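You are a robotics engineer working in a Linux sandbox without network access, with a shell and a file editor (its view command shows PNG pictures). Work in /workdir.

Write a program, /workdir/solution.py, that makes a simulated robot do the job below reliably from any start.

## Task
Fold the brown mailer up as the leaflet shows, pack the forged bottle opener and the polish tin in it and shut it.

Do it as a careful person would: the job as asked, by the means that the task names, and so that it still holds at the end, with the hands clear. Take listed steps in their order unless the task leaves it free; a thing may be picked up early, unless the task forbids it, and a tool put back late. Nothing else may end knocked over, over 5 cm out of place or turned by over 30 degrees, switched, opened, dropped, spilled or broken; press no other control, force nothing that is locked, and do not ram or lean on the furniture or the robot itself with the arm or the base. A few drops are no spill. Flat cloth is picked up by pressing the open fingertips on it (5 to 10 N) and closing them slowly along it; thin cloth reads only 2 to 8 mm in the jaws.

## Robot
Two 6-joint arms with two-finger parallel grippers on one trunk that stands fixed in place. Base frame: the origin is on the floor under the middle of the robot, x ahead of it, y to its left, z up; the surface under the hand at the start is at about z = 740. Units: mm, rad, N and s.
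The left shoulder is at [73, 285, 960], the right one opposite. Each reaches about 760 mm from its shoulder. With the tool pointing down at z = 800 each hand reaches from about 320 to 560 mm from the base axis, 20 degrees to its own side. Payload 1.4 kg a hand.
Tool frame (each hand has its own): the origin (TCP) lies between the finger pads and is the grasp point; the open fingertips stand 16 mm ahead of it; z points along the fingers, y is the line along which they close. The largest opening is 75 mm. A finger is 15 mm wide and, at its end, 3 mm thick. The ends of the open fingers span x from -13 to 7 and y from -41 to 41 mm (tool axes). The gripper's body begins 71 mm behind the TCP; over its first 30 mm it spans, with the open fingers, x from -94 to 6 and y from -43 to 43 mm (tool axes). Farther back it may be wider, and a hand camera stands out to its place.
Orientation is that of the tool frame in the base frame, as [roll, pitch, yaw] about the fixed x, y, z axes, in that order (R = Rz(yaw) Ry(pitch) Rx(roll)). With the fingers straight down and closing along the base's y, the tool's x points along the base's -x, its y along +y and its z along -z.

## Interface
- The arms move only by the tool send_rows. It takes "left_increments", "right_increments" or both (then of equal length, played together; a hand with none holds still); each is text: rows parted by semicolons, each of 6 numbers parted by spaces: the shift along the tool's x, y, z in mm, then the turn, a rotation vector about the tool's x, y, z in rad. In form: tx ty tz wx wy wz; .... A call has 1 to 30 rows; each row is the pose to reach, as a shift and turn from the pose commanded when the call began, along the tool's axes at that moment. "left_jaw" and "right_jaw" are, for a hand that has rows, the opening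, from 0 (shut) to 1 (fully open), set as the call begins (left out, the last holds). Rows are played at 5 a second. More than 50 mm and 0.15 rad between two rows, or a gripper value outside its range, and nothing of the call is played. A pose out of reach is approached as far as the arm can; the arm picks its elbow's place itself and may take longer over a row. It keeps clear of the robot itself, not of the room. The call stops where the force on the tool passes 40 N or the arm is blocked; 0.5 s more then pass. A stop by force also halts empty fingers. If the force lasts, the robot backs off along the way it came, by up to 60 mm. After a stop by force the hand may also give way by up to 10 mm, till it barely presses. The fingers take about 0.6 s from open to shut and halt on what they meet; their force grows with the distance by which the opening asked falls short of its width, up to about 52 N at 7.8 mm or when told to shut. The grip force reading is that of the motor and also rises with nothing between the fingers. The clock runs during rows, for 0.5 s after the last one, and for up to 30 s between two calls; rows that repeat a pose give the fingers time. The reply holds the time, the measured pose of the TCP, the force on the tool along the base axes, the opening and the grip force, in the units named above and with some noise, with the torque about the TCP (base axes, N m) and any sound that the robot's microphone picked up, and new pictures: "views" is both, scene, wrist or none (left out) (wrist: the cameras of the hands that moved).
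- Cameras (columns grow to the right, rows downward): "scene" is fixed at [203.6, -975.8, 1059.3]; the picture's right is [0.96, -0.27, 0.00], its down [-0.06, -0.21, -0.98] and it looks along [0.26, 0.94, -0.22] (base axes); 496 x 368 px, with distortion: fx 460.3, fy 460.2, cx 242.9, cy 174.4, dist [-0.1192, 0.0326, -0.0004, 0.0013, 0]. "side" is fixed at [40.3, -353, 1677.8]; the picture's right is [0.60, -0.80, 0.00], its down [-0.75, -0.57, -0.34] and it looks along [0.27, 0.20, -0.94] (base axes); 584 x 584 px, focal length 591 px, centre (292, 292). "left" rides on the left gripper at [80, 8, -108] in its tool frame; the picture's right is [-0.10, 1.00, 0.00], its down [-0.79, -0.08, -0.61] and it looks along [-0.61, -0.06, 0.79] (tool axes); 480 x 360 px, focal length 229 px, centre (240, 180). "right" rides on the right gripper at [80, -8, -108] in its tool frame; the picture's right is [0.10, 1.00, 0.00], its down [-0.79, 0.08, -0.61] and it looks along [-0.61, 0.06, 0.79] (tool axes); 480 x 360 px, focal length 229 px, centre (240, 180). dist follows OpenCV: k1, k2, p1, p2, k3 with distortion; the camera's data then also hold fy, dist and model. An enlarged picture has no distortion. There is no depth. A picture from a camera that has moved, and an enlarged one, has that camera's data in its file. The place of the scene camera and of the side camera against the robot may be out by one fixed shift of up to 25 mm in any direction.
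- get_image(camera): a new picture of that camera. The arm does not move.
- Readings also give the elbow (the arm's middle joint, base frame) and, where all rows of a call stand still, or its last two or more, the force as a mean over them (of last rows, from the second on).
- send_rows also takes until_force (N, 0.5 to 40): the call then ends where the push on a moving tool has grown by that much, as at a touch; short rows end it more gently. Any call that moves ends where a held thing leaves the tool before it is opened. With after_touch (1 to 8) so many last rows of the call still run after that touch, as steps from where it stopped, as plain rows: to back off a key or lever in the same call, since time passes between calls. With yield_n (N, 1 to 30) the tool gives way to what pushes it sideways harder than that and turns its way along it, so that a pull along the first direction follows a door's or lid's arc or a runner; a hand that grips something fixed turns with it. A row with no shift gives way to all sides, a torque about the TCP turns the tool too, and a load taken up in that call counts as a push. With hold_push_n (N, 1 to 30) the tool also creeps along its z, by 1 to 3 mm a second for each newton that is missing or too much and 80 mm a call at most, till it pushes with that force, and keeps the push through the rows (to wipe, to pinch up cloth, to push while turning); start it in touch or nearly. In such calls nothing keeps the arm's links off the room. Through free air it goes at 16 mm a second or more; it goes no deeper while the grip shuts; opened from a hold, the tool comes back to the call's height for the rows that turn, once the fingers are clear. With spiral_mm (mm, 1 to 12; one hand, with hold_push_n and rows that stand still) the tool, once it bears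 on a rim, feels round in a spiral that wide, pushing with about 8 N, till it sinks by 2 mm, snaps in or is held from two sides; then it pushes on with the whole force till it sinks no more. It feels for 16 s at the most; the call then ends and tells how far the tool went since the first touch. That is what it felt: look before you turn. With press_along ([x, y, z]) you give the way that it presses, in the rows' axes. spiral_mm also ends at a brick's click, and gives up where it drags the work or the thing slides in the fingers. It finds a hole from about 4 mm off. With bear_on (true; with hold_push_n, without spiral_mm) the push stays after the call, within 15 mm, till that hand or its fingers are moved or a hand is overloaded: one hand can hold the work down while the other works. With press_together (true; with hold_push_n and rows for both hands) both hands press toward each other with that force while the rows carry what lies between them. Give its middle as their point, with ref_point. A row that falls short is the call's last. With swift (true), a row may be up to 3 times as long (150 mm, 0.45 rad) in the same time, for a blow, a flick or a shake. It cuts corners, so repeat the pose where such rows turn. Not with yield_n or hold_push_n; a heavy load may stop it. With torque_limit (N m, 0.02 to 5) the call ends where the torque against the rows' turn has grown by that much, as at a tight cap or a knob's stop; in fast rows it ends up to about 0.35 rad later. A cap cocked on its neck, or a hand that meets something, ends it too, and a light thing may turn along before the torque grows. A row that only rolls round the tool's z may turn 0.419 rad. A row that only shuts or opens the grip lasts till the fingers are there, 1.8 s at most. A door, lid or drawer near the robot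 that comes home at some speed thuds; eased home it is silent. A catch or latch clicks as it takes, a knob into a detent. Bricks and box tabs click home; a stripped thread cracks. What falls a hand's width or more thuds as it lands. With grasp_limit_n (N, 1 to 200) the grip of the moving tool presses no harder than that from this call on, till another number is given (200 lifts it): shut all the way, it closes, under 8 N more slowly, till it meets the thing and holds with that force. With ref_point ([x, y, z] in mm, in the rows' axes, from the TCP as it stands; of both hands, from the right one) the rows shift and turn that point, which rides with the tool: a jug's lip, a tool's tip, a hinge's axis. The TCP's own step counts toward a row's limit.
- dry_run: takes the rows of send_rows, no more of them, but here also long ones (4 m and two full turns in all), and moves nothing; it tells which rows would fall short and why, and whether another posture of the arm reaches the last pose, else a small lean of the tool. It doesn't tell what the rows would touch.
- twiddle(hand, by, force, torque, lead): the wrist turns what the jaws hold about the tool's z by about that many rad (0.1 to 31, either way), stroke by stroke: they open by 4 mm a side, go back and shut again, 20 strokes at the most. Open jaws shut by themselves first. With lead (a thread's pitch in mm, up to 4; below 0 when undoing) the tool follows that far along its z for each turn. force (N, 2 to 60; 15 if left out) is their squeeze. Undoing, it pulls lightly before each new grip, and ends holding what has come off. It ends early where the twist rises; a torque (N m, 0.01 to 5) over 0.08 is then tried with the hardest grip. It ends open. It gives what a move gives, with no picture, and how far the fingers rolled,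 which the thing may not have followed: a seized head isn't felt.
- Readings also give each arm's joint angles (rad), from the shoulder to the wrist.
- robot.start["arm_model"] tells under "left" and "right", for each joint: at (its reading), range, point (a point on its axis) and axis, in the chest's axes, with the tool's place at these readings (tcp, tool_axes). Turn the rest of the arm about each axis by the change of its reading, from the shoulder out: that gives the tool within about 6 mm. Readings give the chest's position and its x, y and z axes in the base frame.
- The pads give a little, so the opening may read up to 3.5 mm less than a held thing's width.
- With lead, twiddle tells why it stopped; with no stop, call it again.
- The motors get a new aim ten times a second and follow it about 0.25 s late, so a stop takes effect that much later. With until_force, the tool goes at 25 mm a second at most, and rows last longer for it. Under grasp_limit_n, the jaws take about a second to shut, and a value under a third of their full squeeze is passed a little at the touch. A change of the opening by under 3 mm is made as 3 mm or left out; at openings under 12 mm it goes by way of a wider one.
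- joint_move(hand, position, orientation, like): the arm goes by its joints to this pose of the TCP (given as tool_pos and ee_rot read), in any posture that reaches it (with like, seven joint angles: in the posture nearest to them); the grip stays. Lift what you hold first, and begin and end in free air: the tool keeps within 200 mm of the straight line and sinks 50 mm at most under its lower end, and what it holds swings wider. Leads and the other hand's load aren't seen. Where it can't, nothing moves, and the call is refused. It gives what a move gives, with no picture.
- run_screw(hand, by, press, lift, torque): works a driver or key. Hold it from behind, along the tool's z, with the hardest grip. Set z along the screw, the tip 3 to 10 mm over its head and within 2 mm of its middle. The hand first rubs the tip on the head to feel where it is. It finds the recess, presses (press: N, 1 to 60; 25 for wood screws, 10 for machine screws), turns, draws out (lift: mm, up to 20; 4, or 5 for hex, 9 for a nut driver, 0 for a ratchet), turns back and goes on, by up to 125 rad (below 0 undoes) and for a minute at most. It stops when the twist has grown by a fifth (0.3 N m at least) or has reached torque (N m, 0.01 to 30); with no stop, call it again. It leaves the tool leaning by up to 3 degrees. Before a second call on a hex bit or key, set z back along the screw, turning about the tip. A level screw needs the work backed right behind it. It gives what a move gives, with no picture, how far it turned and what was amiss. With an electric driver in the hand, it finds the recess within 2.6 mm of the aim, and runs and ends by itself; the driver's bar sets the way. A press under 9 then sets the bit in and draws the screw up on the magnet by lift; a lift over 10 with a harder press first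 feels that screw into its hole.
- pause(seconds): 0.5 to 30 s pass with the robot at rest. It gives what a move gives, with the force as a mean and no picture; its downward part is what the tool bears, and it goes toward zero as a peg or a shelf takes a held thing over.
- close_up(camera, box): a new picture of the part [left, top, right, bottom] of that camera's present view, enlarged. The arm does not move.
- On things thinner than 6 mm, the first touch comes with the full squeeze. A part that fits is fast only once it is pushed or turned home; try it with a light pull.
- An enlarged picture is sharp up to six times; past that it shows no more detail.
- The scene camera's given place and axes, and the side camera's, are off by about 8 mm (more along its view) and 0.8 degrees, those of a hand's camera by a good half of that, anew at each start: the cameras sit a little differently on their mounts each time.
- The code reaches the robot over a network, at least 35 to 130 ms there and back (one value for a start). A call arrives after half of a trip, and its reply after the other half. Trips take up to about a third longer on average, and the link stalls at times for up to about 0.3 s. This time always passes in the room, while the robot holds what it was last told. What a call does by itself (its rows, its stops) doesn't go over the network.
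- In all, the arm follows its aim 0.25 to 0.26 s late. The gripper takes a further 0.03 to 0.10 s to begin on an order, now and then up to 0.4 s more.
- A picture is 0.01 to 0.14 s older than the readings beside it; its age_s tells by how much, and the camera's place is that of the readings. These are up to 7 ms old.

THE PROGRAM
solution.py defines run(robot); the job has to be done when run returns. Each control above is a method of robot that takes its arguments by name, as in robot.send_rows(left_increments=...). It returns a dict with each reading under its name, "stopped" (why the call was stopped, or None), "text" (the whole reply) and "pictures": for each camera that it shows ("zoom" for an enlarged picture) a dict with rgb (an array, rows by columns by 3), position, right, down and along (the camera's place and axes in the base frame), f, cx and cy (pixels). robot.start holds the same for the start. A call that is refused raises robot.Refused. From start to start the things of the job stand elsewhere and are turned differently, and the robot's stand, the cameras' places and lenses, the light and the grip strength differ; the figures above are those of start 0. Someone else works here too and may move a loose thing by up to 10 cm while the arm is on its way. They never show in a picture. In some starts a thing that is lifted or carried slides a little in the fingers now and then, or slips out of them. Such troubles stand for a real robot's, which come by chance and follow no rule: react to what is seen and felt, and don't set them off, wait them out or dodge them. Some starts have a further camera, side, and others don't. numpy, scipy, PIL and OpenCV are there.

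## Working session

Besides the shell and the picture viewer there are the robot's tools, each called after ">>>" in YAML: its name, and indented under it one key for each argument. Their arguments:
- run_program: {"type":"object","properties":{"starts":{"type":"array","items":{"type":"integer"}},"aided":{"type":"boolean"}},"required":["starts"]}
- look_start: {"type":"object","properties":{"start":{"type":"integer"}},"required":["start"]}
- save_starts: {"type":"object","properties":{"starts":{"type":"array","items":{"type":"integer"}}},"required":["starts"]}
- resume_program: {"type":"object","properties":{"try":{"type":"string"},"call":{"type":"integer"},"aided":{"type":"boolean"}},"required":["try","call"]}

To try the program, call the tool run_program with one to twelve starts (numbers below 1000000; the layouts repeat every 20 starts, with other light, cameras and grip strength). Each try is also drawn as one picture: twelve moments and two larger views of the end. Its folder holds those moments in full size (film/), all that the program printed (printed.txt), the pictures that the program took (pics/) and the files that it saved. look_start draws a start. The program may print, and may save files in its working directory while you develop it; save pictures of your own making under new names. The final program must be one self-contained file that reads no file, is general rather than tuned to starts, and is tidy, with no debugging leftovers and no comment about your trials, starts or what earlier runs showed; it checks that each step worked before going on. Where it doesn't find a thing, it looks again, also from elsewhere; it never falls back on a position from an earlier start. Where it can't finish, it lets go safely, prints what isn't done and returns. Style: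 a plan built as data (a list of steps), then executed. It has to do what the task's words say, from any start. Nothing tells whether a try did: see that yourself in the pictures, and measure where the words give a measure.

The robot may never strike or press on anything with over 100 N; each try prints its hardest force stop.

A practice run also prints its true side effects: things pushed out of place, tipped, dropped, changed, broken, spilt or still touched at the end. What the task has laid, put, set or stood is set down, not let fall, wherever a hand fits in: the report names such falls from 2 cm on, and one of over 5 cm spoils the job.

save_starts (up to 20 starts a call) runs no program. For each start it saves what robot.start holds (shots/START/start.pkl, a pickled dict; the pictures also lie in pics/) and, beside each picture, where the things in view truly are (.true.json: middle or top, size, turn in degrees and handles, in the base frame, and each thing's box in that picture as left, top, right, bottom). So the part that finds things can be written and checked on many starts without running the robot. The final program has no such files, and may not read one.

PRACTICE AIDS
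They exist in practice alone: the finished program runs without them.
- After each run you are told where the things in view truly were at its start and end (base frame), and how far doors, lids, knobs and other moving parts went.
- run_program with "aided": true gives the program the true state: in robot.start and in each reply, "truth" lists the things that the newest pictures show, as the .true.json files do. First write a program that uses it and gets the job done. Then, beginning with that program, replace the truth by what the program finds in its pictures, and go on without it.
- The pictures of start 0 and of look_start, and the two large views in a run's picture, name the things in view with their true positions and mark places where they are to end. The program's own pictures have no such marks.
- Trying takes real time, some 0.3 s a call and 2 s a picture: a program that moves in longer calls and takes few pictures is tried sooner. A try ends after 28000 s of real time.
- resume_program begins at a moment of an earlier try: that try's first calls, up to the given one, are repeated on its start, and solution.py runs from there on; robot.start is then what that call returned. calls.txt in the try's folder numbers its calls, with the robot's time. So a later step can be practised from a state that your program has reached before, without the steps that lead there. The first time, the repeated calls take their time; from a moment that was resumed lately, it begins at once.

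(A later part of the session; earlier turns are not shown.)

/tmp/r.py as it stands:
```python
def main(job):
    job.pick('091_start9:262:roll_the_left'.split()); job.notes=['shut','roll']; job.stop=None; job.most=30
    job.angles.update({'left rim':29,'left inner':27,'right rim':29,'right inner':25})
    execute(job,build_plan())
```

```bash
cd /workdir && ls && ls runs | tail -15 && wc -l src/* && cat all.sh rr.sh rl.sh res2.sh mk.sh
```

```text
all.sh
dev
last.sh
lg.py
mk.sh
old
pics
res.sh
res2.sh
rl.sh
rr.sh
runs
sheet.py
shots
solution.py
src
start0
w
091_start8
091_start9
092_start9
093_start0
093_start1
093_start11
093_start12
093_start18
093_start19
093_start3
093_start5
093_start6
093_start7
093_start8
093_start9
  176 src/a_geo.py
  101 src/b_blank.py
  196 src/c_vision.py
  173 src/c_wtrack.py
  247 src/d_rig.py
   71 src/e_goals.py
  158 src/g_job.py
   73 src/h_asurvey.py
  206 src/h_awares.py
  537 src/h_steps.py
   79 src/h_xplan.py
 2017 total
#!/bin/bash
# brief digest of every try of a run
cd /workdir; for d in runs/${1}*; do echo "== $d"; grep -v "^   " $d/say.txt | grep -Ev "^OK .*#0 |heard: click" | sed -E 's/[LR]front ear (89|90), //g;s/[LR]back ear (89|90),? ?//g;s/[LR]outer (89|90), //g;s/[LR]inner 9[0-9], //g;s/[LR]rim (8[0-9]|9[0-3]),? ?//g;s/ err \[[^]]*\]//;s/hand out of reach, approached as far as the arm can//g;s/the force on the tool passed its limit at//;s/\(the readings are[^[]*//;s/ t=[0-9]+//;s/\. +/ /g;s/  +/ /g' | grep -v '^ !!' | awk '{k=$1$2$3; if($1=="NOT"&&k==last&&n++>1)next; if($1=="TROUBLE"){t=$2$3$5$6$7; if(t==lt&&m++>0)next; if(t!=lt)m=0; lt=t} if($1=="NOT"){if(k!=last)n=0;last=k} print}' | cut -c1-${2:-170}; tail -3 $d/printed.txt; done
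#!/bin/bash
# roll digest
./rl.sh "$1" 's/l\[-[23][0-9] [^]]*\]\[[^]]*\][0-9]+ //;s/\[[-0-9]+, [-0-9]+, 74[0-9]\] [-0-9]+ [01] \|//;s/[LR](front|back) ear [0-9]+,? ?//g;s/Linner [0-9]+, Louter (89|90), Lrim [0-9]+, (Rinner [0-9]+, Router)/\2/;s/back (89|90), //' | head -${2:-60}
#!/bin/bash
cd /workdir; for d in runs/${1}*; do sed -E 's/[LR]front ear (89|90),? ?//g;s/[LR]back ear (89|90),? ?//g;s/ err \[[^]]*\]//;s/the force on the tool passed its limit at//;s/\(the readings are[^[]*//;s/\[ +/[/g;s/  +/ /g' $d/say.txt | sed -E "${2:-s/x/x/}" | cut -c1-220; tail -3 $d/printed.txt; done
#!/bin/bash
# res2.sh "RUN:N RUN:N ..." NOTES STOP most [extra]: picks the checkpoint whose arm readings match the resumed state
cd /workdir; cat > /tmp/r.py <<EOT
def main(job):
    job.pick('$1'.split()); job.notes=$2; job.stop=$3; job.most=${4:-99}
    ${5:-pass}
    execute(job,build_plan())
EOT
./mk.sh /tmp/r.py
#!/bin/bash
cd /workdir; cat src/[a-h]_*.py dev/h.py "$@" > solution.py; python3 -c "import ast;ast.parse(open('solution.py').read())"
```

```bash
cd /workdir && cat src/h_steps.py
```

```text
# ---------------------------------------------------------------- the steps

DRAG_SPOTS = [(u * s, v) for s in (-1, 1) for u, v in ((183, 0), (122, 0), (120, -78), (120, 78), (104, 175), (55, 240), (55, -80))]
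EAR_HOLD = Hold(lean(30, -20, -30), 10, 25, 22)
FLOOR_HOLD = Hold(lean(12, -25, 270), 25, -10)
MIDDLE = np.array([0, 70.0, 0])
HAND_BALLS = np.array([(x, y, -69, 11) for x in np.linspace(-83, -4, 5) for y in np.linspace(-35, 35, 5)]
                      + [(-44, 0, z, 32) for z in (-105, -135, -166)] + [(x, 0, -115, 18) for x in (30, 60, 90)])


def drag_pose(hand, box, spot, middle, height):
    """Shut fingers on a spot (u, v, turn of the hand); their lean suits the arm when the blank lies at middle."""
    place = apply(middle, (*spot[:2], 0))
    toward = np.degrees(np.arctan2(300 * SIDE[hand] - place[1], 60 - place[0]))
    tilt = np.interp(np.hypot(place[0] - 60, place[1] - 300 * SIDE[hand]), (380, 600), (0, 40))
    R = middle[:3, :3].T @ slant(tilt, toward, toward - spot[2] * SIDE[hand])
    return box @ tip(R, (*spot[:2], CARD + height))[0]


def arm_balls(arm, T):
    """Balls (x, y, z, radius) that cover the hand, wrist and forearm when the tool is at this pose."""
    frames, _, joints = chain(arm.hand, arm.joints_for(T))
    hand = np.c_[apply(frames[-1] @ TOOL_ZERO, HAND_BALLS[:, :3]), HAND_BALLS[:, 3]]
    forearm = np.c_[np.linspace(apply(frames[2], (140, 0, 324)), joints[3], 7), np.full(7, 32)]
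    wrist = np.c_[np.linspace(joints[3], joints[4], 3), np.full(3, 38)]
    return np.vstack([hand, forearm, wrist, np.r_[apply(frames[3], (399, 0, 379)), 30]])


def arms_gap(job, poses):
    a, b = (arm_balls(job.arms[hand], T) for hand, T in zip(HANDS, poses))
    return (np.linalg.norm(a[:, None, :3] - b[:, :3], axis=2) - a[:, 3:] - b[:, 3]).min()


def plan_stroke(job, path):
    """The two spots, far apart, by which the hands can drag the blank along this path."""
    middle, usable, frames = path[len(path) // 2], {}, panel_frames(job.angles)
    flat = [(*spot, turn) for turn in (50, -35) for spot in DRAG_SPOTS
            if any(inside(PANELS[name][3], *spot) and frames[name][2, 2] > cosd(12) for name in PANELS)]
    for hand, arm in job.arms.items():
        def fits(spot):
            places = [apply(box, (*spot[:2], 0)) for box in path]
            return (all(p[0] > job.front + 15 and p[1] * SIDE[hand] > -60 for p in places)
                    and all(off_plate(drag_pose(hand, box, spot, middle, 0)) for box in path)
                    and all(arm.joints_for(drag_pose(hand, box, spot, middle, h)) is not None
                            for box in (path[0], middle, path[-1]) for h in (-20, 60)))
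        usable[hand] = [spot for spot in flat if fits(spot)]

    def apart(pair):
        return min((box[:2, :2] @ np.subtract(*pair)[:2])[1] for box in path)

    for pair in sorted(((a, b) for a in usable['left'] for b in usable['right']), key=apart, reverse=True):
        if apart(pair) > 150 and all(arms_gap(job, [drag_pose(h, box, spot, middle, 60) for h, spot in zip(HANDS, pair)]) > 30
                                     for box in (path[0], middle, path[-1])):
            return dict(zip(HANDS, pair))
    return None


def way_home(job):
    """The shift of the blank's middle and the turn that bring the mailer to its working place."""
    start, end = (place_of(T @ shift(*MIDDLE)) for T in (job.box, job.home))
    return np.r_[end[:2] - start[:2], wrap(end[2] - start[2])]


def is_home(job):
    leeway = (10, 20, 4.5) if len(job.calibration.places) < 2 else (14, 30, 6) if job.home is not job.tray else (20, 30, 7)
    return job.angles['lid'] > 20 or job.angles['floor'] > 0 or np.all(np.abs(way_home(job)) < leeway)


def bring_home(job):
    if job.angles['front'] < 60:
        return drag_blank(job)
    wall = min(job.angles['front'], 90)
    job.fly('left', backed(front_grip(wall), 60), 40)
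    job.move('left', front_grip(wall), step=15)
    job.move('left', front_grip(wall), jaw=0, rest=6)
    job.check_pinch('left')
    job.slide('left', job.home, [front_grip(wall)] * 10, rest=2)
    job.move('left', front_grip(wall), jaw=30, rest=4)
    job.move('left', backed(front_grip(wall), 70), rest=0)


def drag_blank(job):
    """One stroke that brings the blank toward its working place."""
    start, way = place_of(job.box @ shift(*MIDDLE)), way_home(job)
    for most in (50, 30, 15):
        stroke = way * (1, 1, min(1, most / (abs(way[2]) + 1e-9)))
        n = int(max(np.linalg.norm(stroke[:2]) / 12, abs(stroke[2]) / 3)) + 2
        path = [on_table(*(start + stroke * s)) @ shift(*-MIDDLE) for s in np.linspace(0, 1, n + 1)]
        spots = plan_stroke(job, path)
        if spots:
            break
    else:
        raise Failed('the blank lies out of reach')
    rig, middle, newtons = job.rig, path[len(path) // 2], 10
    leads = {hand: np.zeros(3) for hand in HANDS}

    def poses(box, height=0):
        return {h: drag_pose(h, box, spots[h], middle, height) for h in HANDS}

    def sliding(hand, i):
        before, T = poses(path[i - 1])[hand], poses(path[i])[hand]
        return shift(*leads[hand]) @ T, newtons * (0.4 * unit(T[:3, 3] - before[:3, 3]) - UP)

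    for hand, T in poses(path[0], 60).items():
        rig.fly({hand: T}, {hand: 0}, rest=0, grasp_limit_n=200)
    rig.move({h: [T] for h, T in poses(path[0], 8).items()}, rest=0)
    rig.bear(poses(path[0]), 5, newtons)
    for part in [*np.array_split(range(1, n + 1), 1 + n // 4), [n], [n]]:
        rig.move({h: [sliding(h, i) for i in part] for h in HANDS}, rest=1)
        rig.feel(*HANDS)
        say('    lag', *[np.r_[job.arms[h].lag()[:2] - leads[h][:2], job.arms[h].trim[2], job.arms[h].push()].round() for h in HANDS])
        for hand, arm in job.arms.items():
            leads[hand] = np.clip(arm.lag(), -15, 15) * (1, 1, 0)
    ends = {h: shift(*-arm.lag() - arm.trim) @ arm.tool(arm.aim) for h, arm in job.arms.items()}
    rig.move({h: [(T, -newtons * UP), T, poses(path[-1], 60)[h]] for h, T in ends.items()}, rest=0)
    job.box = path[-1]


def lift_side_flap(job, side):
    hold = Hold(lean(46, 20, -60), -130, 35, 22)
    job.press(side, hold)
    job.lift_edge(side, hold, (-SIDE_END, 10), 56, 13, 44)
    job.stand_by(side, rest=0)
    job.unpress(side, hold)
    job.angles.update({side + ' rim': 2, side + ' inner': 17})


def crease_rim(job, side):
    """Takes the raised inner wall by its faces and bends it up while pulling, which creases the rim's hinge."""
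    hold, v, width = Hold(lean(49, 20, -68), -134, 40, 24), 15, 38
    most = np.clip(2.75 * (job.angles[side + ' rim'] + job.angles[side + ' inner']) + 4, 54, 62)

    def under(u, w):
        return tip(lean(-45, 0, 270), (u, v, w), NO_PUSH, width, -np.sign(lean(-45, 0, 270)[0, 1]) * width / 2)

    def grip(rim, inner, pull=0):
        R = pointing(-outward(rim + inner), np.array([0, -1, 0])) @ ry(min(0, 7 - rim / 5))
        return at(R, side_flap(0, rim, inner, 30, v), pull * outward(rim + inner + 22))

    job.press(side, hold)
    job.fly(side, under(-225, 60), width)
    job.move(side, under(-222, 12), under(-217, 4.5), step=12, rest=2)
    job.move(side, under(-200, 4.5), grip(6, 39), step=5)
    job.move(side, grip(6, 39), jaw=0, rest=8, grasp_limit_n=30)
    job.note('pinched')
    job.check_pinch(side)
    for rim, pull in ((10, 8), (18, 13), (36, 14), (most - 12, 14), (most, 14)):
        goal = grip(rim, 34, pull)
        job.move(side, goal, hold=[hold.on(0.5 * goal[1])], turn=4, rest=2)
        job.rig.feel(side)
        job.note('bent %d %.1f %s' % (rim, job.arms[side].trim[2], job.felt(side)[1].round()))
    job.move(side, grip(38, 22), hold=[hold.on()])
    job.move(side, grip(32, 20), jaw=25, rest=6, grasp_limit_n=200)
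    job.move(side, backed(grip(32, 20), 45), moved(backed(grip(32, 20), 45), (0, 0, 40)), rest=0)
    job.stand_by(side, rest=0)
    job.unpress(side, hold)
    job.angles.update({side + ' rim': 30, side + ' inner': 20})
    job.done.add(side + ' rim')


def lift_back_ear(job, side):
    hold = EAR_HOLD
    job.press(side, hold)
    job.lift_edge(side, hold, (-147.3, 77), 52, 8, 48)
    job.stand_by(side, rest=0)
    job.unpress(side, hold)
    job.angles[side + ' back ear'] = 22


def crease_back_ear(job, side):
    """Pushes the raised ear far over, so that it springs back to about upright."""
    hold, now = EAR_HOLD, job.angles[side + ' back ear']

    def finger(deg, r=42, off=5, push=0):
        place = (-EAR_U, 80, CARD / 2) + r * outward(deg) + off * outward(deg - 90)
        return at(lean(-40, 0, 270), place, push * outward(deg + 90))

    start = tip(lean(-40, 0, 270), (-160, 80, 4.5)) if now < 40 else finger(now - 25)
    job.press(side, hold)
    job.fly(side, moved(start, (0, 0, 70)))
    job.move(side, start, step=15, rest=2)
    if now < 40:
        job.move(side, tip(lean(-40, 0, 270), (-143, 80, 4.5)), step=6, rest=0)
    job.move(side, *[finger(a, push=1.5) for a in np.arange(160, max(now, 30), -13)[::-1]], step=10, rest=2)
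    job.note('over')
    job.rig.wait(8)
    job.move(side, *[finger(a, off=8) for a in (140, 120, 100, 80, 60)], moved(finger(60), (0, 0, 60)), rest=0)
    job.stand_by(side, rest=0)
    job.unpress(side, hold)
    job.angles[side + ' back ear'] = 92


def back_ear(deg, dv, push=NO_PUSH, ahead=0.0, spot=(22, 36)):
    """The pinch on the left back ear when the back wall stands at this angle."""
    return at(lean(0, dv, 270), (-EAR_U, FLOOR_V + ahead, CARD / 2) + rx(deg) @ (0, *spot), push)


def raise_back(job):
    """Both hands take the back ears, stand the back wall up by them and draw the mailer to where there is room."""
    way = np.clip(job.tray[0, 3] - job.box[0, 3], 0, 130)
    first = next((dv for dv in (20, 15, 10, 5)
                  if all(job.reaches(h, moved(back_ear(0, dv), (0, 8, 8))) for h in HANDS)), 0)
    turned = first + 40
    job.fly_both(moved(back_ear(0, 0), (0, 0, 60)), 44)
    job.move_both(moved(back_ear(0, 0), (0, 0, 15)), back_ear(0, first), step=15, rest=2)
    job.move_both(back_ear(0, first), jaw=0, rest=6)
    job.check_pinch(*HANDS)
    job.move_both(*[back_ear(a, first - a, (0, 1.5, -3), min(way, 190 * (1 - cosd(a)))) for a in range(0, turned + 1, 5)],
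                  back_ear(turned, -40, (0, 2, -3), way), step=10, rest=2)
    job.box, job.home = job.box @ shift(y=way), job.tray
    job.move_both(back_ear(turned, -40, (0, -2, -8)), jaw=0, rest=4, grasp_limit_n=10)
    job.move_both(*[back_ear(a, -40, (0, -2, -8)) for a in range(turned + 5, 91, 5)], rest=2)
    job.move_both(back_ear(90, -40, (0, 0, -8)), jaw=0, rest=3, grasp_limit_n=200)
    job.note('90')
    job.rig.wait(10)
    job.move_both(*[back_ear(a, 50 - a, -3 * UP) for a in range(85, 44, -5)], back_ear(45, 5), rest=2)
    job.note('45')
    job.move_both(back_ear(45, 5), jaw=40, rest=4)
    job.move_both(moved(back_ear(45, -5), (0, -15, 70)), rest=0)
    job.angles.update(back=50, floor=0)


def take_back_ear(job, dv, spot):
    """The right hand pinches its back ear. Gives the goals by which it turns the back wall from there."""
    now = job.angles['back']

    def turned(deg, push=NO_PUSH):
        return back_ear(deg, dv + now - deg, push, spot=spot)

    job.fly('right', moved(back_ear(now, -15), (0, -15, 70)), 44)
    job.move('right', turned(now), step=15, rest=1)
    job.move('right', turned(now), jaw=0, rest=6)
    job.check_pinch('right')
    return turned


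def front_grip(wall, push=NO_PUSH, tipped=0.0, jaws=None):
    """The left hand's pinch on the front wall, when the floor is tipped about its back edge."""
    hinge = (-25, FLOOR_V, CARD / 2) + rx(-tipped) @ (0, -2 * FLOOR_V, 0)
    return at(rx(90 - (jaws or wall)) @ lean(-27, 0, 180), hinge + rx(-wall) @ (0, -30, 0), push)


def crease_front(job):
    """Tips the floor up to get at the front wall, takes that and turns it far over, so that it springs back upright."""
    now, back = job.angles['front'], job.angles['back']
    tipped, first, over = np.clip(40 - now, 0, 22), max(now, 50), 139 + 3 * job.attempt
    if tipped:
        ear = take_back_ear(job, -24, (22, 36))
        job.move('right', ear(back - tipped, -3 * UP), step=10, turn=4, rest=2)
        job.note('tipped', pt=(0, -20, 20), size=300)
    start = front_grip(now + tipped, tipped=tipped, jaws=first)
    job.fly('left', moved(backed(start, 32), (0, 10, 35)), 54)
    job.move('left', backed(start, 32), start, step=15, rest=2)
    job.note('astride', pt=(0, -20, 20), size=300)
    job.move('left', front_grip(first, tipped=tipped), jaw=0, step=5, rest=6)
    job.note('pinched', pt=(0, -20, 20), size=300)
    if tipped:
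        job.move('right', ear(back - tipped), jaw=40, rest=4)
        job.move('right', moved(back_ear(back - tipped, -12), (0, -12, 60)), rest=0)
        job.stand_by('right', rest=0)
    job.check_pinch('left')
    down, near = -5 * UP, on_table(315, 0, -90)
    job.move('left', front_grip(max(first, 70)), front_grip(max(first, 85), down), step=10, rest=0)
    job.slide('left', near, [front_grip(a, down) for a in np.linspace(max(first, 85), over, 12)], rest=2)
    job.note('over', pt=(0, -20, 20), size=300)
    job.rig.wait(20)
    job.slide('left', job.tray, [front_grip(a, 0.6 * down) for a in np.linspace(over, 88, 12)], rest=0)
    job.move('left', front_grip(88))
    job.note('back', pt=(0, -20, 20), size=300)
    job.move('left', front_grip(88), jaw=30, rest=4)
    job.move('left', backed(front_grip(88), 70), rest=0)
    job.angles['front'] = 86


def crease_front_ear(job, side):
    """Takes the ear from above and turns it far in, so that it springs back to about square."""
    wall, now = job.angles['front'], job.angles[side + ' front ear']
    hold = Hold(lean(30, 0, -60), 125, 0, 15)

    def grip(deg, turn=None):
        ear = panel_frames({'front': min(wall, 92), 'left front ear': deg})['left front ear']
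        return at(lean(0, 0, 360 - (deg if turn is None else turn)), apply(ear, (-EAR_U - 36, -FLOOR_V - 32, CARD / 2)))

    start = max(now, 25)
    job.press(side, hold)
    job.fly(side, moved(grip(now + 5, start), (0, 0, 60)), 44)
    job.move(side, grip(now + 5, start), step=15, rest=1)
    job.move(side, grip(start), jaw=0, rest=6, step=6, grasp_limit_n=15)
    job.note('pinched')
    job.check_pinch(side)
    job.move(side, *[grip(a) for a in np.linspace(start, 160, 20)], rest=2)
    job.note('over')
    job.rig.wait(8)
    job.move(side, *[grip(a) for a in np.linspace(160, 95, 10)])
    job.move(side, grip(95), jaw=25, rest=4, grasp_limit_n=200)
    job.move(side, moved(grip(95), (0, 0, 70)), rest=0)
    job.stand_by(side, rest=0)
    job.unpress(side, hold)
    job.angles[side + ' front ear'] = 93


def wall_finger(place, du=0, width=0, push=(0, 0)):
    """The inner one of two fingers that stand astride the left wall, at this u and w."""
    R = ry(du) @ lean(0, -27, 270)
    return at(R, (place[0], -6, place[-1]), (push[0], 0, push[1]), np.sign(R[0, 1]) * width / 2)


def raise_outer_wall(job, side):
    """Stands the outer wall up and turns its flap over the ears, ending astride both."""
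    now, bent = job.angles[side + ' outer'], job.angles[side + ' rim'] + job.angles[side + ' inner']
    bend = max(25, bent / 2)

    def on_flap(outer, r, du, push, width=0, off=3.5):
        return wall_finger(side_flap(outer, bend + 8, bend + r / 6, r, 0, off), du, width, push)

    def astride(outer, height, du, push, width=40):
        place = (-FLOOR_U, 0, CARD / 2) + height * outward(outer) + 3 * outward(outer - 90) + width * outward(180 + du)
        return wall_finger(place, du, width, push)

    if now > 35 and bent > 80:
        start = astride(min(now, 80) - 10, 40, -45, (0, 0), 44)
        job.fly(side, backed(start, 70), 44)
        job.move(side, start, step=15)
        job.move(side, astride(max(now, 70), 40, -35, (2, 0), 44), astride(89, 40, -20, (3, 0), 44), step=6)
    else:
        raising = [on_flap(outer, *rest) for outer, *rest in (
            (10, 3, -45, (4.5, 2)), (25, 3, -45, (4.5, 2)), (45, 4, -40, (4, 1)), (65, 9, -30, (3, 0)), (83, 18, -25, (3, 0)))
            if outer > min(now, 70) - 5]
        start = on_flap(max(now - 15, 0), 4, -40, (0, 0), off=12)
        if now < 12:
            start = wall_finger((-212, 14), -45)
            raising[:0] = wall_finger((-190, 8), -45), wall_finger((-168, 6), -45), wall_finger((-162, 6), -45, 0, (4.5, 0))
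        job.fly(side, moved(start, (-13, 0, 46)))
        job.move(side, start, step=15, rest=0)
        job.move(side, *raising, step=6)
        job.note('80')
        job.move(side, on_flap(85, 20, -25, (2, -1), 46), on_flap(85, 21, -40, (2, -1), 46), jaw=46, step=8)
        job.note('open')
        job.move(side, astride(89, 44, -32, (3, -1)), jaw=40, step=6)
        job.note('upright')
    job.move(side, astride(89, 41, -15, (3, -3)), astride(89, 38, -5, (3, -3)), jaw=40, step=6)


def roll(job, side):
    """Rolls the inner wall over the ears and pinches it to the outer wall; its tabs drop in as the pinch eases."""
    clicks, rolled = job.rig.clicks, False
    raise_outer_wall(job, side)
    job.note('over')
    for eased in (8.8, 7.5):
        job.move(side, wall_finger((-65, 26), 0, 35, (3, -3)), jaw=35, step=6)
        job.note('45')
        job.move(side, wall_finger((-68, 13), 0, 32, (2, 0)), jaw=32, step=6)
        job.note('65')
        job.move(side, wall_finger((-92, 13), push=(1, 2)), jaw=0, rest=5)
        job.note('pinched')
        if job.arms[side].width < 6:
            break
        rolled = job.arms[side].width < 12
        if rolled:
            job.move(side, wall_finger((-95, 14), push=(0, -3)), jaw=eased, rest=5)
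            job.note('eased')
            job.move(side, wall_finger((-95, 10), push=(0, -4)), step=4, rest=3)
            job.note('down')
        if job.rig.clicks > clicks:
            break
        job.move(side, wall_finger((-79, 24), 0, 21), jaw=21, rest=2)
    job.move(side, wall_finger((-95, 24)), jaw=30, rest=4)
    job.move(side, backed(wall_finger((-95, 24)), 60), rest=0)
    job.stand_by(side, rest=0)
    if rolled:
        job.angles.update({side + ' outer': 90, side + ' rim': 84, side + ' inner': 96})
    if job.rig.clicks > clicks:
        lock(job, side)


def lock(job, side):
    """Notes that a side's tabs have clicked into the floor, which fixes these folds."""
    folds = {'front': 90, 'back': 90, side + ' front ear': 90, side + ' back ear': 90,
             side + ' outer': 90, side + ' rim': 84, side + ' inner': 96}
    job.angles.update(folds)
    job.locked |= set(folds)


def seat(job, side):
    """Presses a rolled wall home from above."""
    hold, clicks = Hold(lean(0, -27, 270), -92.5, 0, 20 + 3 * job.attempt, WALL_H + CARD), job.rig.clicks
    job.press(side, hold, side)
    job.rig.wait(1)
    job.note('seated')
    job.move(side, hold.on(newtons=3), hold.over(0), moved(hold.over(0), (-20, -30, 60)), rest=0)
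    if job.rig.clicks > clicks:
        lock(job, side)
    job.done.add(side + ' wall')


def roll_first_side(job):
    """The right hand holds the back wall upright by its ear while the left side is rolled."""
    ear, now = take_back_ear(job, min(0, 43 - job.angles['back']), (30, 29)), job.angles['back']

    def holding(deg, newtons):
        """The twist that goes with the push keeps the far side of the mailer on the table."""
        T, push = ear(deg, -newtons * UP)
        return at(ry(newtons / 3) @ T[:3, :3], apply(T, (0, 0, TIP)), push)

    job.move('right', *[holding(a, 5) for a in np.linspace(now, 88, 9)])
    job.rig.feel('right')
    job.note('up')
    job.move('right', holding(90, 13), rest=2)
    job.angles['back'] = 90
    job.note('held')
    roll(job, 'left')
    job.move('right', ear(90))
    if not job.locked:
        job.press('right', FLOOR_HOLD)
    job.move('right', ear(90), jaw=30, rest=4)
    job.move('right', backed(ear(90), 25), moved(backed(ear(90), 25), (0, -10, 60)), rest=0)
    if not job.locked:
        job.stand_by('right', rest=0)
        job.unpress('right', FLOOR_HOLD)


def roll_second_side(job):
    job.press('right', FLOOR_HOLD)
    roll(job, 'right')
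    job.unpress('right', FLOOR_HOLD)


# ---------------------------------------------------------------- the lid

def tuck_grip(lid, tuck, push=NO_PUSH, u=5):
    """The right hand's pinch on the tuck flap."""
    frame = panel_frames({'back': 90, 'lid': lid, 'tuck': tuck})['tuck']
    return at(rx(lid + tuck) @ lean(45, 0, 0), apply(frame, (u, TUCK_V + 14, CARD / 2)), push)


def crease_wing(job, side):
    """The other hand holds the lid by its tuck flap; a finger pushes the wing far over."""
    lid = panel_frames({'back': 90})['lid']

    def finger(deg, off=5, push=0.0):
        place = (-WING_U, 182, CARD / 2) + 36 * outward(deg) + off * outward(deg - 90)
        R = lean(np.interp(deg, (60, 160), (-45, -40)), np.interp(deg, (0, 110), (0, -42)), 180)
        return at(R, apply(lid, place), push * lid[:3, :3] @ outward(deg + 90))

    def holder(against=NO_PUSH):
        return tuck_grip(0, 0, -8 * UP - against * (0, 0.7, 0))

    job.fly(side, backed(tuck_grip(job.angles['lid'], 0), 70), 44, OTHER[side])
    job.move(side, hold=[tuck_grip(job.angles['lid'], 0)], step=15)
    job.move(side, hold=[tuck_grip(0, 0)], jaw=0, rest=6)
    job.check_pinch(OTHER[side])
    job.fly(side, backed(finger(0, 18), 70))
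    job.move(side, finger(0, 18), finger(0), hold=[holder()], step=15)
    job.note('ready', pt=(0, 50, 130), size=350)
    way = [finger(a, push=3) for a in np.linspace(0, 150, 15)]
    job.move(side, *way, hold=[holder(push) for _, push in way], step=12, turn=8, rest=2)
    job.note('over', pt=(0, 50, 130), size=350)
    job.rig.wait(8)
    job.move(side, *[finger(a, 8) for a in (130, 110, 90, 65)], backed(finger(65, 12), 60), hold=[holder()], rest=0)
    job.stand_by(side, rest=0)
    job.angles[side + ' wing'] = 92
    last = tuck_grip(0, job.angles['tuck'])
    job.move(side, hold=[last], jaw=30, rest=4)
    job.move(side, hold=[backed(last, 80)], rest=0)


def lid_clasp(lid, tuck, push=NO_PUSH, width=None):
    """One fingertip on the tuck flap and the other on the lid, astride their fold. Gives the goal and the opening."""
    frames = panel_frames({'back': 90, 'lid': lid, 'tuck': tuck})
    on_tuck, on_lid = apply(frames['tuck'], (-8, TUCK_V + 30, 0)), apply(frames['lid'], (-8, TUCK_V - 25, 0))
    R = rx(max(0, tuck / 2 + lid - 95)) @ lean(-40, 0, 180)
    width = width or (on_lid - on_tuck) @ R[:, 1]
    return at(R, on_tuck - 5 * R[:, 2], push, -width / 2), width


def clasp_lid(job):
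    """The right hand bends the tuck flap by its edge; the left one takes it over and bends it on."""
    lid, now = job.angles['lid'], job.angles['tuck']

    def pushed(lid, tuck, newtons):
        return lid_clasp(lid, tuck, newtons * rx(lid + 15) @ -UP, 44)[0]

    job.fly('left', backed(tuck_grip(lid, now, u=28), 70), 44, 'right')
    job.move('left', hold=[tuck_grip(lid, now, u=28)], step=15)
    job.move('left', hold=[tuck_grip(lid, now, u=28)], jaw=0, rest=6)
    job.check_pinch('right')
    job.move('left', hold=[tuck_grip(*a, (0, 0, -5), 28) for a in np.linspace((lid, now), (-7, 83), 12)], rest=2)
    job.note('90', pt=(0, 30, 130), size=300)
    job.fly('left', moved(pushed(-6, 84, 0), (-40, 0, 45)), 44)
    job.move('left', moved(pushed(-6, 84, 0), (0, 0, 8)), step=15)
    job.move('left', pushed(-6, 84, 0), pushed(-6, 88, 5), step=5, rest=2)
    job.note('landed', pt=(0, 30, 130), size=300)
    job.move('left', hold=[tuck_grip(-6, 82, u=28)], jaw=25, rest=4)
    job.move('left', hold=[backed(tuck_grip(-6, 82, u=28), 80)], rest=0)
    job.stand_by('right', rest=0)
    job.move('left', pushed(-3, 100, 5), pushed(0, 112, 5), pushed(0, 120, 5), step=5, rest=2)
    job.note('120', pt=(0, 30, 130), size=300)


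def on_lid(lid, newtons=0.0, height=0.0):
    frame = panel_frames({'back': 90, 'lid': lid})['lid']
    return tip(lean(38, 10, -60), apply(frame, (35, TUCK_V - 35, -height)), newtons * frame[:3, 2])


def shut(job):
    """The left hand clasps the tuck flap to the lid and leads it in behind the front wall; the right one presses home."""
    def clasp(lid, tuck, forward, down):
        goal, width = lid_clasp(lid, tuck, rx(lid) @ (0, -forward, -down))
        job.move('left', goal, jaw=width, step=8, rest=2)
        job.note('%d %d %s' % (lid, tuck, job.arms['left'].lag().round()), pt=(0, 0, 90), size=300)
        return goal, width

    clasp_lid(job)
    clasp(0, 124, 0, 4)
    clasp(12, 130, 1, 3)
    for bent in (130, 140):
        for lid, tuck in ((35, bent), (55, bent), (67, bent - 3), (74, 116)):
            goal, width = clasp(lid, tuck, 1.5, 1.5)
        if job.arms['left'].lag()[2] > -6:
            break
    else:
        raise Failed('the lid does not go in')
    job.fly('left', backed(on_lid(70, 0, 15), 60), hand='right')
    job.move('left', hold=[on_lid(70, 0, 15), on_lid(74), on_lid(78, 5)], step=8, rest=2)
    job.note('helped', pt=(0, 0, 90), size=300)
    job.move('left', moved(goal, NO_PUSH), jaw=width + 10, rest=3)
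    job.note('opened', pt=(0, 0, 90), size=300)
    job.move('left', backed(goal, 70), step=10, rest=0)
    job.note('out', pt=(0, 0, 90), size=300)
    job.move('left', hold=[on_lid(90, 6), on_lid(90, 14)], step=6, rest=3)
    job.note('home', pt=(0, 0, 90), size=300)
    job.stand_by('left', rest=0)
    job.rig.wait(30)
    job.move('left', hold=[on_lid(90, 2), on_lid(90, 0, 60)], step=10)
    job.angles.update(lid=90, tuck=90)
```

```bash
cd /workdir && cat src/g_job.py src/h_xplan.py src/e_goals.py
```

```text
# ---------------------------------------------------------------- the work

VIEWPOINTS = [at(lean(-35, -5, 205), (-228, -55, 205)), at(lean(-20, -25, 235), (-165, -110, 230)),
              at(lean(-25, 0, 190), (-250, 0, 225))]


class Job:
    """What is known of the mailer, and the moves that all steps share."""

    def __init__(self, robot):
        self.rig = Rig(robot)
        self.arms = self.rig.arms
        self.calibration = Calibration(self.arms)
        self.box = self.home = self.tray = self.front = self.carrying = None
        self.angles = dict.fromkeys(HINGES, 0.0)
        self.locked, self.done, self.things = set(), set(), {}
        self.tries, self.attempt, self.at = Counter(), 0, 0

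    def frame(self, side, box=None):
        box = self.box if box is None else box
        return box if side == 'left' else box @ MIRROR_U

    def goal(self, side, goal, box=None):
        frame = self.frame(side, box)
        return frame @ goal[0] @ (np.eye(4) if side == 'left' else MIRROR_Y), frame[:3, :3] @ goal[1]

    def reaches(self, side, goal, hand=None):
        return self.arms[hand or side].joints_for(self.goal(side, goal)[0]) is not None

    def move(self, side, *work, hold=(), jaw=None, **options):
        """Straight moves of this side's hand and, with hold, of the other one."""
        goals = {h: [self.goal(side, g) for g in gs] for h, gs in ((side, work), (OTHER[side], hold)) if gs}
        self.rig.move(goals, None if jaw is None else {next(iter(goals)): jaw}, **options)

    def move_both(self, *goals, jaw=None, **options):
        self.rig.move({h: [self.goal(h, g) for g in goals] for h in HANDS},
                      None if jaw is None else dict.fromkeys(HANDS, jaw), **options)

    def slide(self, side, place, goals, **options):
        """Moves through these goals while the mailer, held by this hand, slides to a new place."""
        boxes = [between(self.box, place, (i + 1) / len(goals)) for i in range(len(goals))]
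        self.rig.move({side: [self.goal(side, goal, box) for goal, box in zip(goals, boxes)]}, **options)
        self.box = place

    def check_pinch(self, *hands):
        self.rig.still_jaws(*hands)
        for hand in hands:
            if not 0.9 < self.arms[hand].width < 6:
                raise Failed(f'the {hand} hand has missed the card')

    def fly(self, side, goal, jaw=0, hand=None):
        self.rig.fly({hand or side: self.goal(side, goal)[0]}, {hand or side: jaw}, rest=0, grasp_limit_n=200)

    def fly_both(self, goal, jaw=0):
        self.rig.fly({h: self.goal(h, goal)[0] for h in HANDS}, dict.fromkeys(HANDS, jaw), rest=0, grasp_limit_n=200)

    def stand_by(self, *hands, viewpoint=VIEWPOINTS[0], **options):
        x, y, _ = place_of(self.box)
        near = on_table(np.clip(x, 300, 420), np.clip(y, -80, 80), -90)
        self.rig.fly({h: self.goal(h, viewpoint, near)[0] for h in hands}, dict.fromkeys(hands, 75), **options)

    def guesses(self, loose):
        """The folds to expect. Till a side is rolled, the mailer may also have tipped onto its back wall."""
        upright = {**self.angles, 'floor': 0.0}
        if self.locked or not ('back' in loose or upright['back'] > 10):
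            return [upright]
        return [upright] + [{**upright, 'floor': back, 'back': back} for back in (44, 31, 18)]

    def look(self, loose=()):
        """Finds the mailer's place and folds anew; the named hinges may have turned far."""
        views, best = [], None
        for viewpoint in VIEWPOINTS:
            self.stand_by(*HANDS, viewpoint=viewpoint, rest=2, look=True, grasp_limit_n=200)
            views = views[-2:] + self.rig.views()
            cameras = [self.arms[view.hand].camera(view.q) for view in views]
            for far, angles in product((False, True), self.guesses(loose)):
                seen = Sighting(views, cameras, self.box, angles, self.locked).fit(loose, far)
                best = seen if best is None or seen.share > best.share else best
                if best.share > 0.62:
                    break
            if best.share > 0.7:
                break
        if best.share < 0.5:
            raise Failed('the mailer is not to be seen')
        self.box, self.angles = best.box, best.angles
        for name, lies in self.things.items():
            for found in (T for view, camera in zip(views, cameras) for T in find_ware(name, view, camera)):
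                if name not in self.done and 25 < np.linalg.norm(found[:2, 3] - lies[:2, 3]) < 130:
                    say('  moved', name, place_of(lies), place_of(found))
                    self.things[name] = found
        return best

    def let_go(self):
        """Sets down what is carried, eases off, opens the jaws a little and draws both hands back and up."""
        def attempt(hand, goal, jaw=None, **options):
            try:
                self.rig.move({hand: [goal(self.arms[hand].tool())]}, jaw and {hand: jaw}, step=12, rest=3, **options)
            except (Failed, self.rig.robot.Refused):
                return False
            return True

        if self.carrying:
            attempt(self.carrying, lambda T: shift(z=TABLE_Z + 4 - apply(T, (0, 0, TIP))[2]) @ T, until_force=10)
            self.carrying = None
        for hand, arm in self.arms.items():
            arm.trim = np.zeros(3)
            attempt(hand, lambda T: T)
            attempt(hand, lambda T: T, min(75, arm.width + 10), grasp_limit_n=200)
        for hand in sorted(HANDS, key=lambda h: -self.arms[h].tool()[2, 3]):
            if self.arms[hand].tool()[2, 3] < TABLE_Z + 200:
                attempt(hand, lambda T: T @ shift(z=-35))
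                attempt(hand, lambda T: shift(y=25 * SIDE[hand], z=50) @ T) or attempt(hand, lambda T: shift(y=50 * SIDE[hand]) @ T)

    def press(self, side, hold, hand=None):
        """Bears down on a spot, with the other side's hand unless one is named."""
        hand = hand or OTHER[side]
        self.fly(side, hold.clear(), hand=hand)
        self.rig.move({hand: [self.goal(side, hold.over(8))]}, rest=0)
        self.rig.bear({hand: self.goal(side, hold.over(0))[0]}, 5, 12, axes=(0.7, 0.7, 1))
        self.rig.move({hand: [self.goal(side, hold.on())]})

    def unpress(self, side, hold):
        self.move(side, hold=[hold.on(newtons=3), hold.over(0), hold.over(15), hold.clear()], rest=0)

    def felt(self, side, hand=None):
        """Where the fingertips are and how they push, as for the left side."""
        arm, back = self.arms[hand or side], np.linalg.inv(self.frame(side))
        return apply(back, arm.fingertip()), back[:3, :3] @ arm.push()

    def lift_edge(self, side, hold, edge, radius, push, top):
        """Raises a flat flap: one open finger presses on its edge and rubs it up to the top angle."""
        edge, toward, R, width = np.array([*edge, 0.0]), np.array([1.0, 0, 0]), lean(-9, 0, 270), 30
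        aside = -np.sign(R[:, 1] @ toward) * width / 2

        def finger(ahead, height, forward=0.0, down=0.0):
            return tip(R, edge + ahead * toward + height * UP, forward * toward - down * UP, width, aside)

        def arc(deg, forward):
            return finger(radius * (1 - cosd(deg)), radius * sind(deg), forward)

        braced = [hold.on(0.4 * push * toward)]
        self.fly(side, finger(-6, 70), width)
        for _ in range(4):
            self.move(side, finger(-6, 20), rest=0)
            self.move(side, finger(-5, 5), finger(-5, 0, 0, 2), step=12, rest=2)
            self.move(side, finger(0.5, 0, 3, 1), finger(0.5, 0, 4, 5), finger(0.5, -1, push, 5),
                      hold=braced, step=3, rest=2)
            self.move(side, finger(0.5, 2, push), finger(1, 7, push), arc(16, push), arc(26, push),
                      hold=braced, step=6)
            if self.felt(side)[1] @ toward > push / 2:
                break
            self.move(side, finger(-10, 35), hold=[hold.on()], rest=0)
        else:
            raise Failed('the finger keeps slipping off the edge')
        self.move(side, arc((26 + top) / 2, push), arc(top, 0.8 * push), hold=[hold.on()], step=6, rest=2)
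        self.move(side, arc(top, 0), finger(-8, radius * sind(top)), finger(-10, 80), step=12, rest=0)


# ---------------------------------------------------------------- the plan

# A step is tried until it is done, each time after the steps that it needs. A look follows, for which the hinges
# name the folds that the step may have changed.
Step = namedtuple('Step', 'name action args done needs hinges tries', defaults=[(), None, 4])


def folded(*hinges, least):
    return lambda job: sum(job.angles[name] for name in hinges) >= least


def build_plan():
    plan = [Step('find the blank', calibrate, (), lambda job: len(job.calibration.places) > 0)]
    found = [Step(f'find the {name}', locate, (name,), lambda job, n=name: n in job.things or n in job.done, tries=8)
             for name in WARES]
    aside = [Step(f'put the {name} aside', park, (name,), lambda job, n=name: is_parked(job, n), [step], tries=8)
             for name, step in zip(WARES, found)]
    ready = [*found, *aside, Step('draw the mailer to its working place', bring_home, (), is_home, aside, (), 16)]

    def add(name, action, args, done, hinges, needs=()):
        plan.append(Step(name, action, args, done, [*ready, *needs], hinges))
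        return plan[-1]

    add('learn the arms at the working place', calibrate, (), lambda job: len(job.calibration.places) > 1, None)
    for side in HANDS:
        flap = (side + ' rim', side + ' inner')
        lift = add(f'lift the {side} side flap', lift_side_flap, (side,), folded(*flap, least=13), flap)
        add(f'crease the {side} rim', crease_rim, (side,),
            lambda job, f=flap: f[0] in job.done and folded(*f, least=27)(job), flap, [lift])
    for side in HANDS:
        ear = (side + ' back ear',)
        lift = add(f'lift the {side} back ear', lift_back_ear, (side,), folded(*ear, least=13), ear)
        add(f'fold the {side} back ear', crease_back_ear, (side,), folded(*ear, least=82), ear, [lift])
    ready.append(add('raise the back wall', raise_back, (),
                     lambda job: job.angles['back'] - job.angles['floor'] > 30, ('back',)))
    add('raise the front wall', crease_front, (), folded('front', least=74), ('front', 'back'))
    for side in HANDS:
        ear = (side + ' front ear',)
        add(f'fold the {side} front ear', crease_front_ear, (side,), folded(*ear, least=82), ear)
    for side, action in zip(HANDS, (roll_first_side, roll_second_side)):
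        wall = ('back', side + ' outer', side + ' rim', side + ' inner')
        rolled = add(f'roll the {side} wall in', action, (), folded(wall[1], least=80), wall)
        add(f'press the {side} wall home', seat, (side,),
            lambda job, s=side: s + ' wall' in job.done and s + ' outer' in job.locked, wall, [rolled])
    for name in WARES:
        add(f'pack the {name}', pack, (name,), lambda job, n=name: n in job.done, ())
    for side in HANDS:
        wing = side + ' wing'
        add(f'fold the {side} wing', crease_wing, (side,), folded(wing, least=85), (wing, 'lid', 'tuck'))
    add('tuck the lid in', shut, (), folded('lid', least=81), ('lid', 'tuck'))
    return plan


def carry_out(job, step):
    while not step.done(job):
        need = next((need for need in step.needs if not need.done(job)), None)
        if need:
            carry_out(job, need)
            continue
        job.attempt = job.tries[step.name]
        job.tries[step.name] += 1
        if job.attempt >= step.tries:
            raise Failed(f'could not {step.name}')
        job.begin(step)
        try:
            step.action(job, *step.args)
        except (Failed, job.rig.robot.Refused) as trouble:
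            job.trouble(step, trouble)
            job.let_go()
        if step.hinges is not None:
            job.look(step.hinges)
        job.end(step)
    del job.tries[step.name]


def execute(job, plan):
    for step in plan[job.at:]:
        carry_out(job, step)
        job.at += 1
# ---------------------------------------------------------------- goals for the fingers
# A goal is a tool pose and the force with which the fingertips push there, both in the mailer's frame.
# Goals are written for work on the left side and are mirrored for the right.

MIRROR_U, MIRROR_Y = np.diag([-1.0, 1, 1, 1]), np.diag([1.0, -1, 1, 1])


def pointing(along, camera):
    """Tool axes with the fingers along one direction and the camera toward another."""
    z = unit(along)
    x = unit(camera - z * (z @ camera))
    return np.array([x, np.cross(z, x), z]).T


def lean(du, dv, camera):
    """The wrist leans by du degrees toward +u and dv toward +v; the camera stands at that bearing from +u."""
    return pointing((-np.tan(np.radians(du)), -np.tan(np.radians(dv)), -1), np.array([cosd(camera), sind(camera), 0]))


def slant(tilt, toward, camera):
    """The wrist leans by tilt degrees toward one bearing; the camera stands at another."""
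    return pointing(-rz(toward) @ (sind(tilt), 0, cosd(tilt)), np.array([cosd(camera), sind(camera), 0]))


def at(R, place, push=NO_PUSH, aside=0.0):
    """The middle between the fingertips, or a point that far aside of it along the jaws, at this place."""
    return pose(R, np.asarray(place, float) - R @ (0, aside, TIP)), np.asarray(push, float)


def tip(R, place, push=NO_PUSH, width=0.0, aside=0.0):
    """Like at, but the height is that of the fingers' lowest corner."""
    low = 6.7 * abs(R[2, 0]) + (width / 2 + 2.4) * abs(R[2, 1]) + aside * R[2, 1]
    return at(R, np.asarray(place, float) + low * UP, push, aside)


def moved(goal, by):
    return shift(*by) @ goal[0], NO_PUSH


def backed(goal, distance):
    return goal[0] @ shift(z=-distance), NO_PUSH


def outward(deg):
    """Direction of a left side flap that has been raised by this angle."""
    return np.array([-cosd(deg), 0, sind(deg)])


def side_flap(outer, rim, inner, r, v=0.0, off=0.0):
    """A point r along the left inner wall and off its middle plane, toward the face that lay on the table."""
    total = outer + rim + inner
    return ((-FLOOR_U, v, CARD / 2) + WALL_H * outward(outer) + (INNER_U - RIM_U) * outward(outer + rim)
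            + r * outward(total) + off * outward(total - 90))


class Hold:
    """Shut fingers that press the card onto the table."""

    def __init__(self, R, u, v, newtons=20, w=CARD):
        self.R, self.u, self.v, self.w, self.newtons = R, u, v, w, newtons

    def over(self, height):
        return tip(self.R, (self.u, self.v, self.w + height))

    def clear(self):
        return moved(backed(self.over(15), 70), (0, 0, 25))

    def on(self, against=NO_PUSH, newtons=None):
        return self.over(0)[0], -np.asarray(against) * (1, 1, 0) - (newtons or self.newtons) * UP
```

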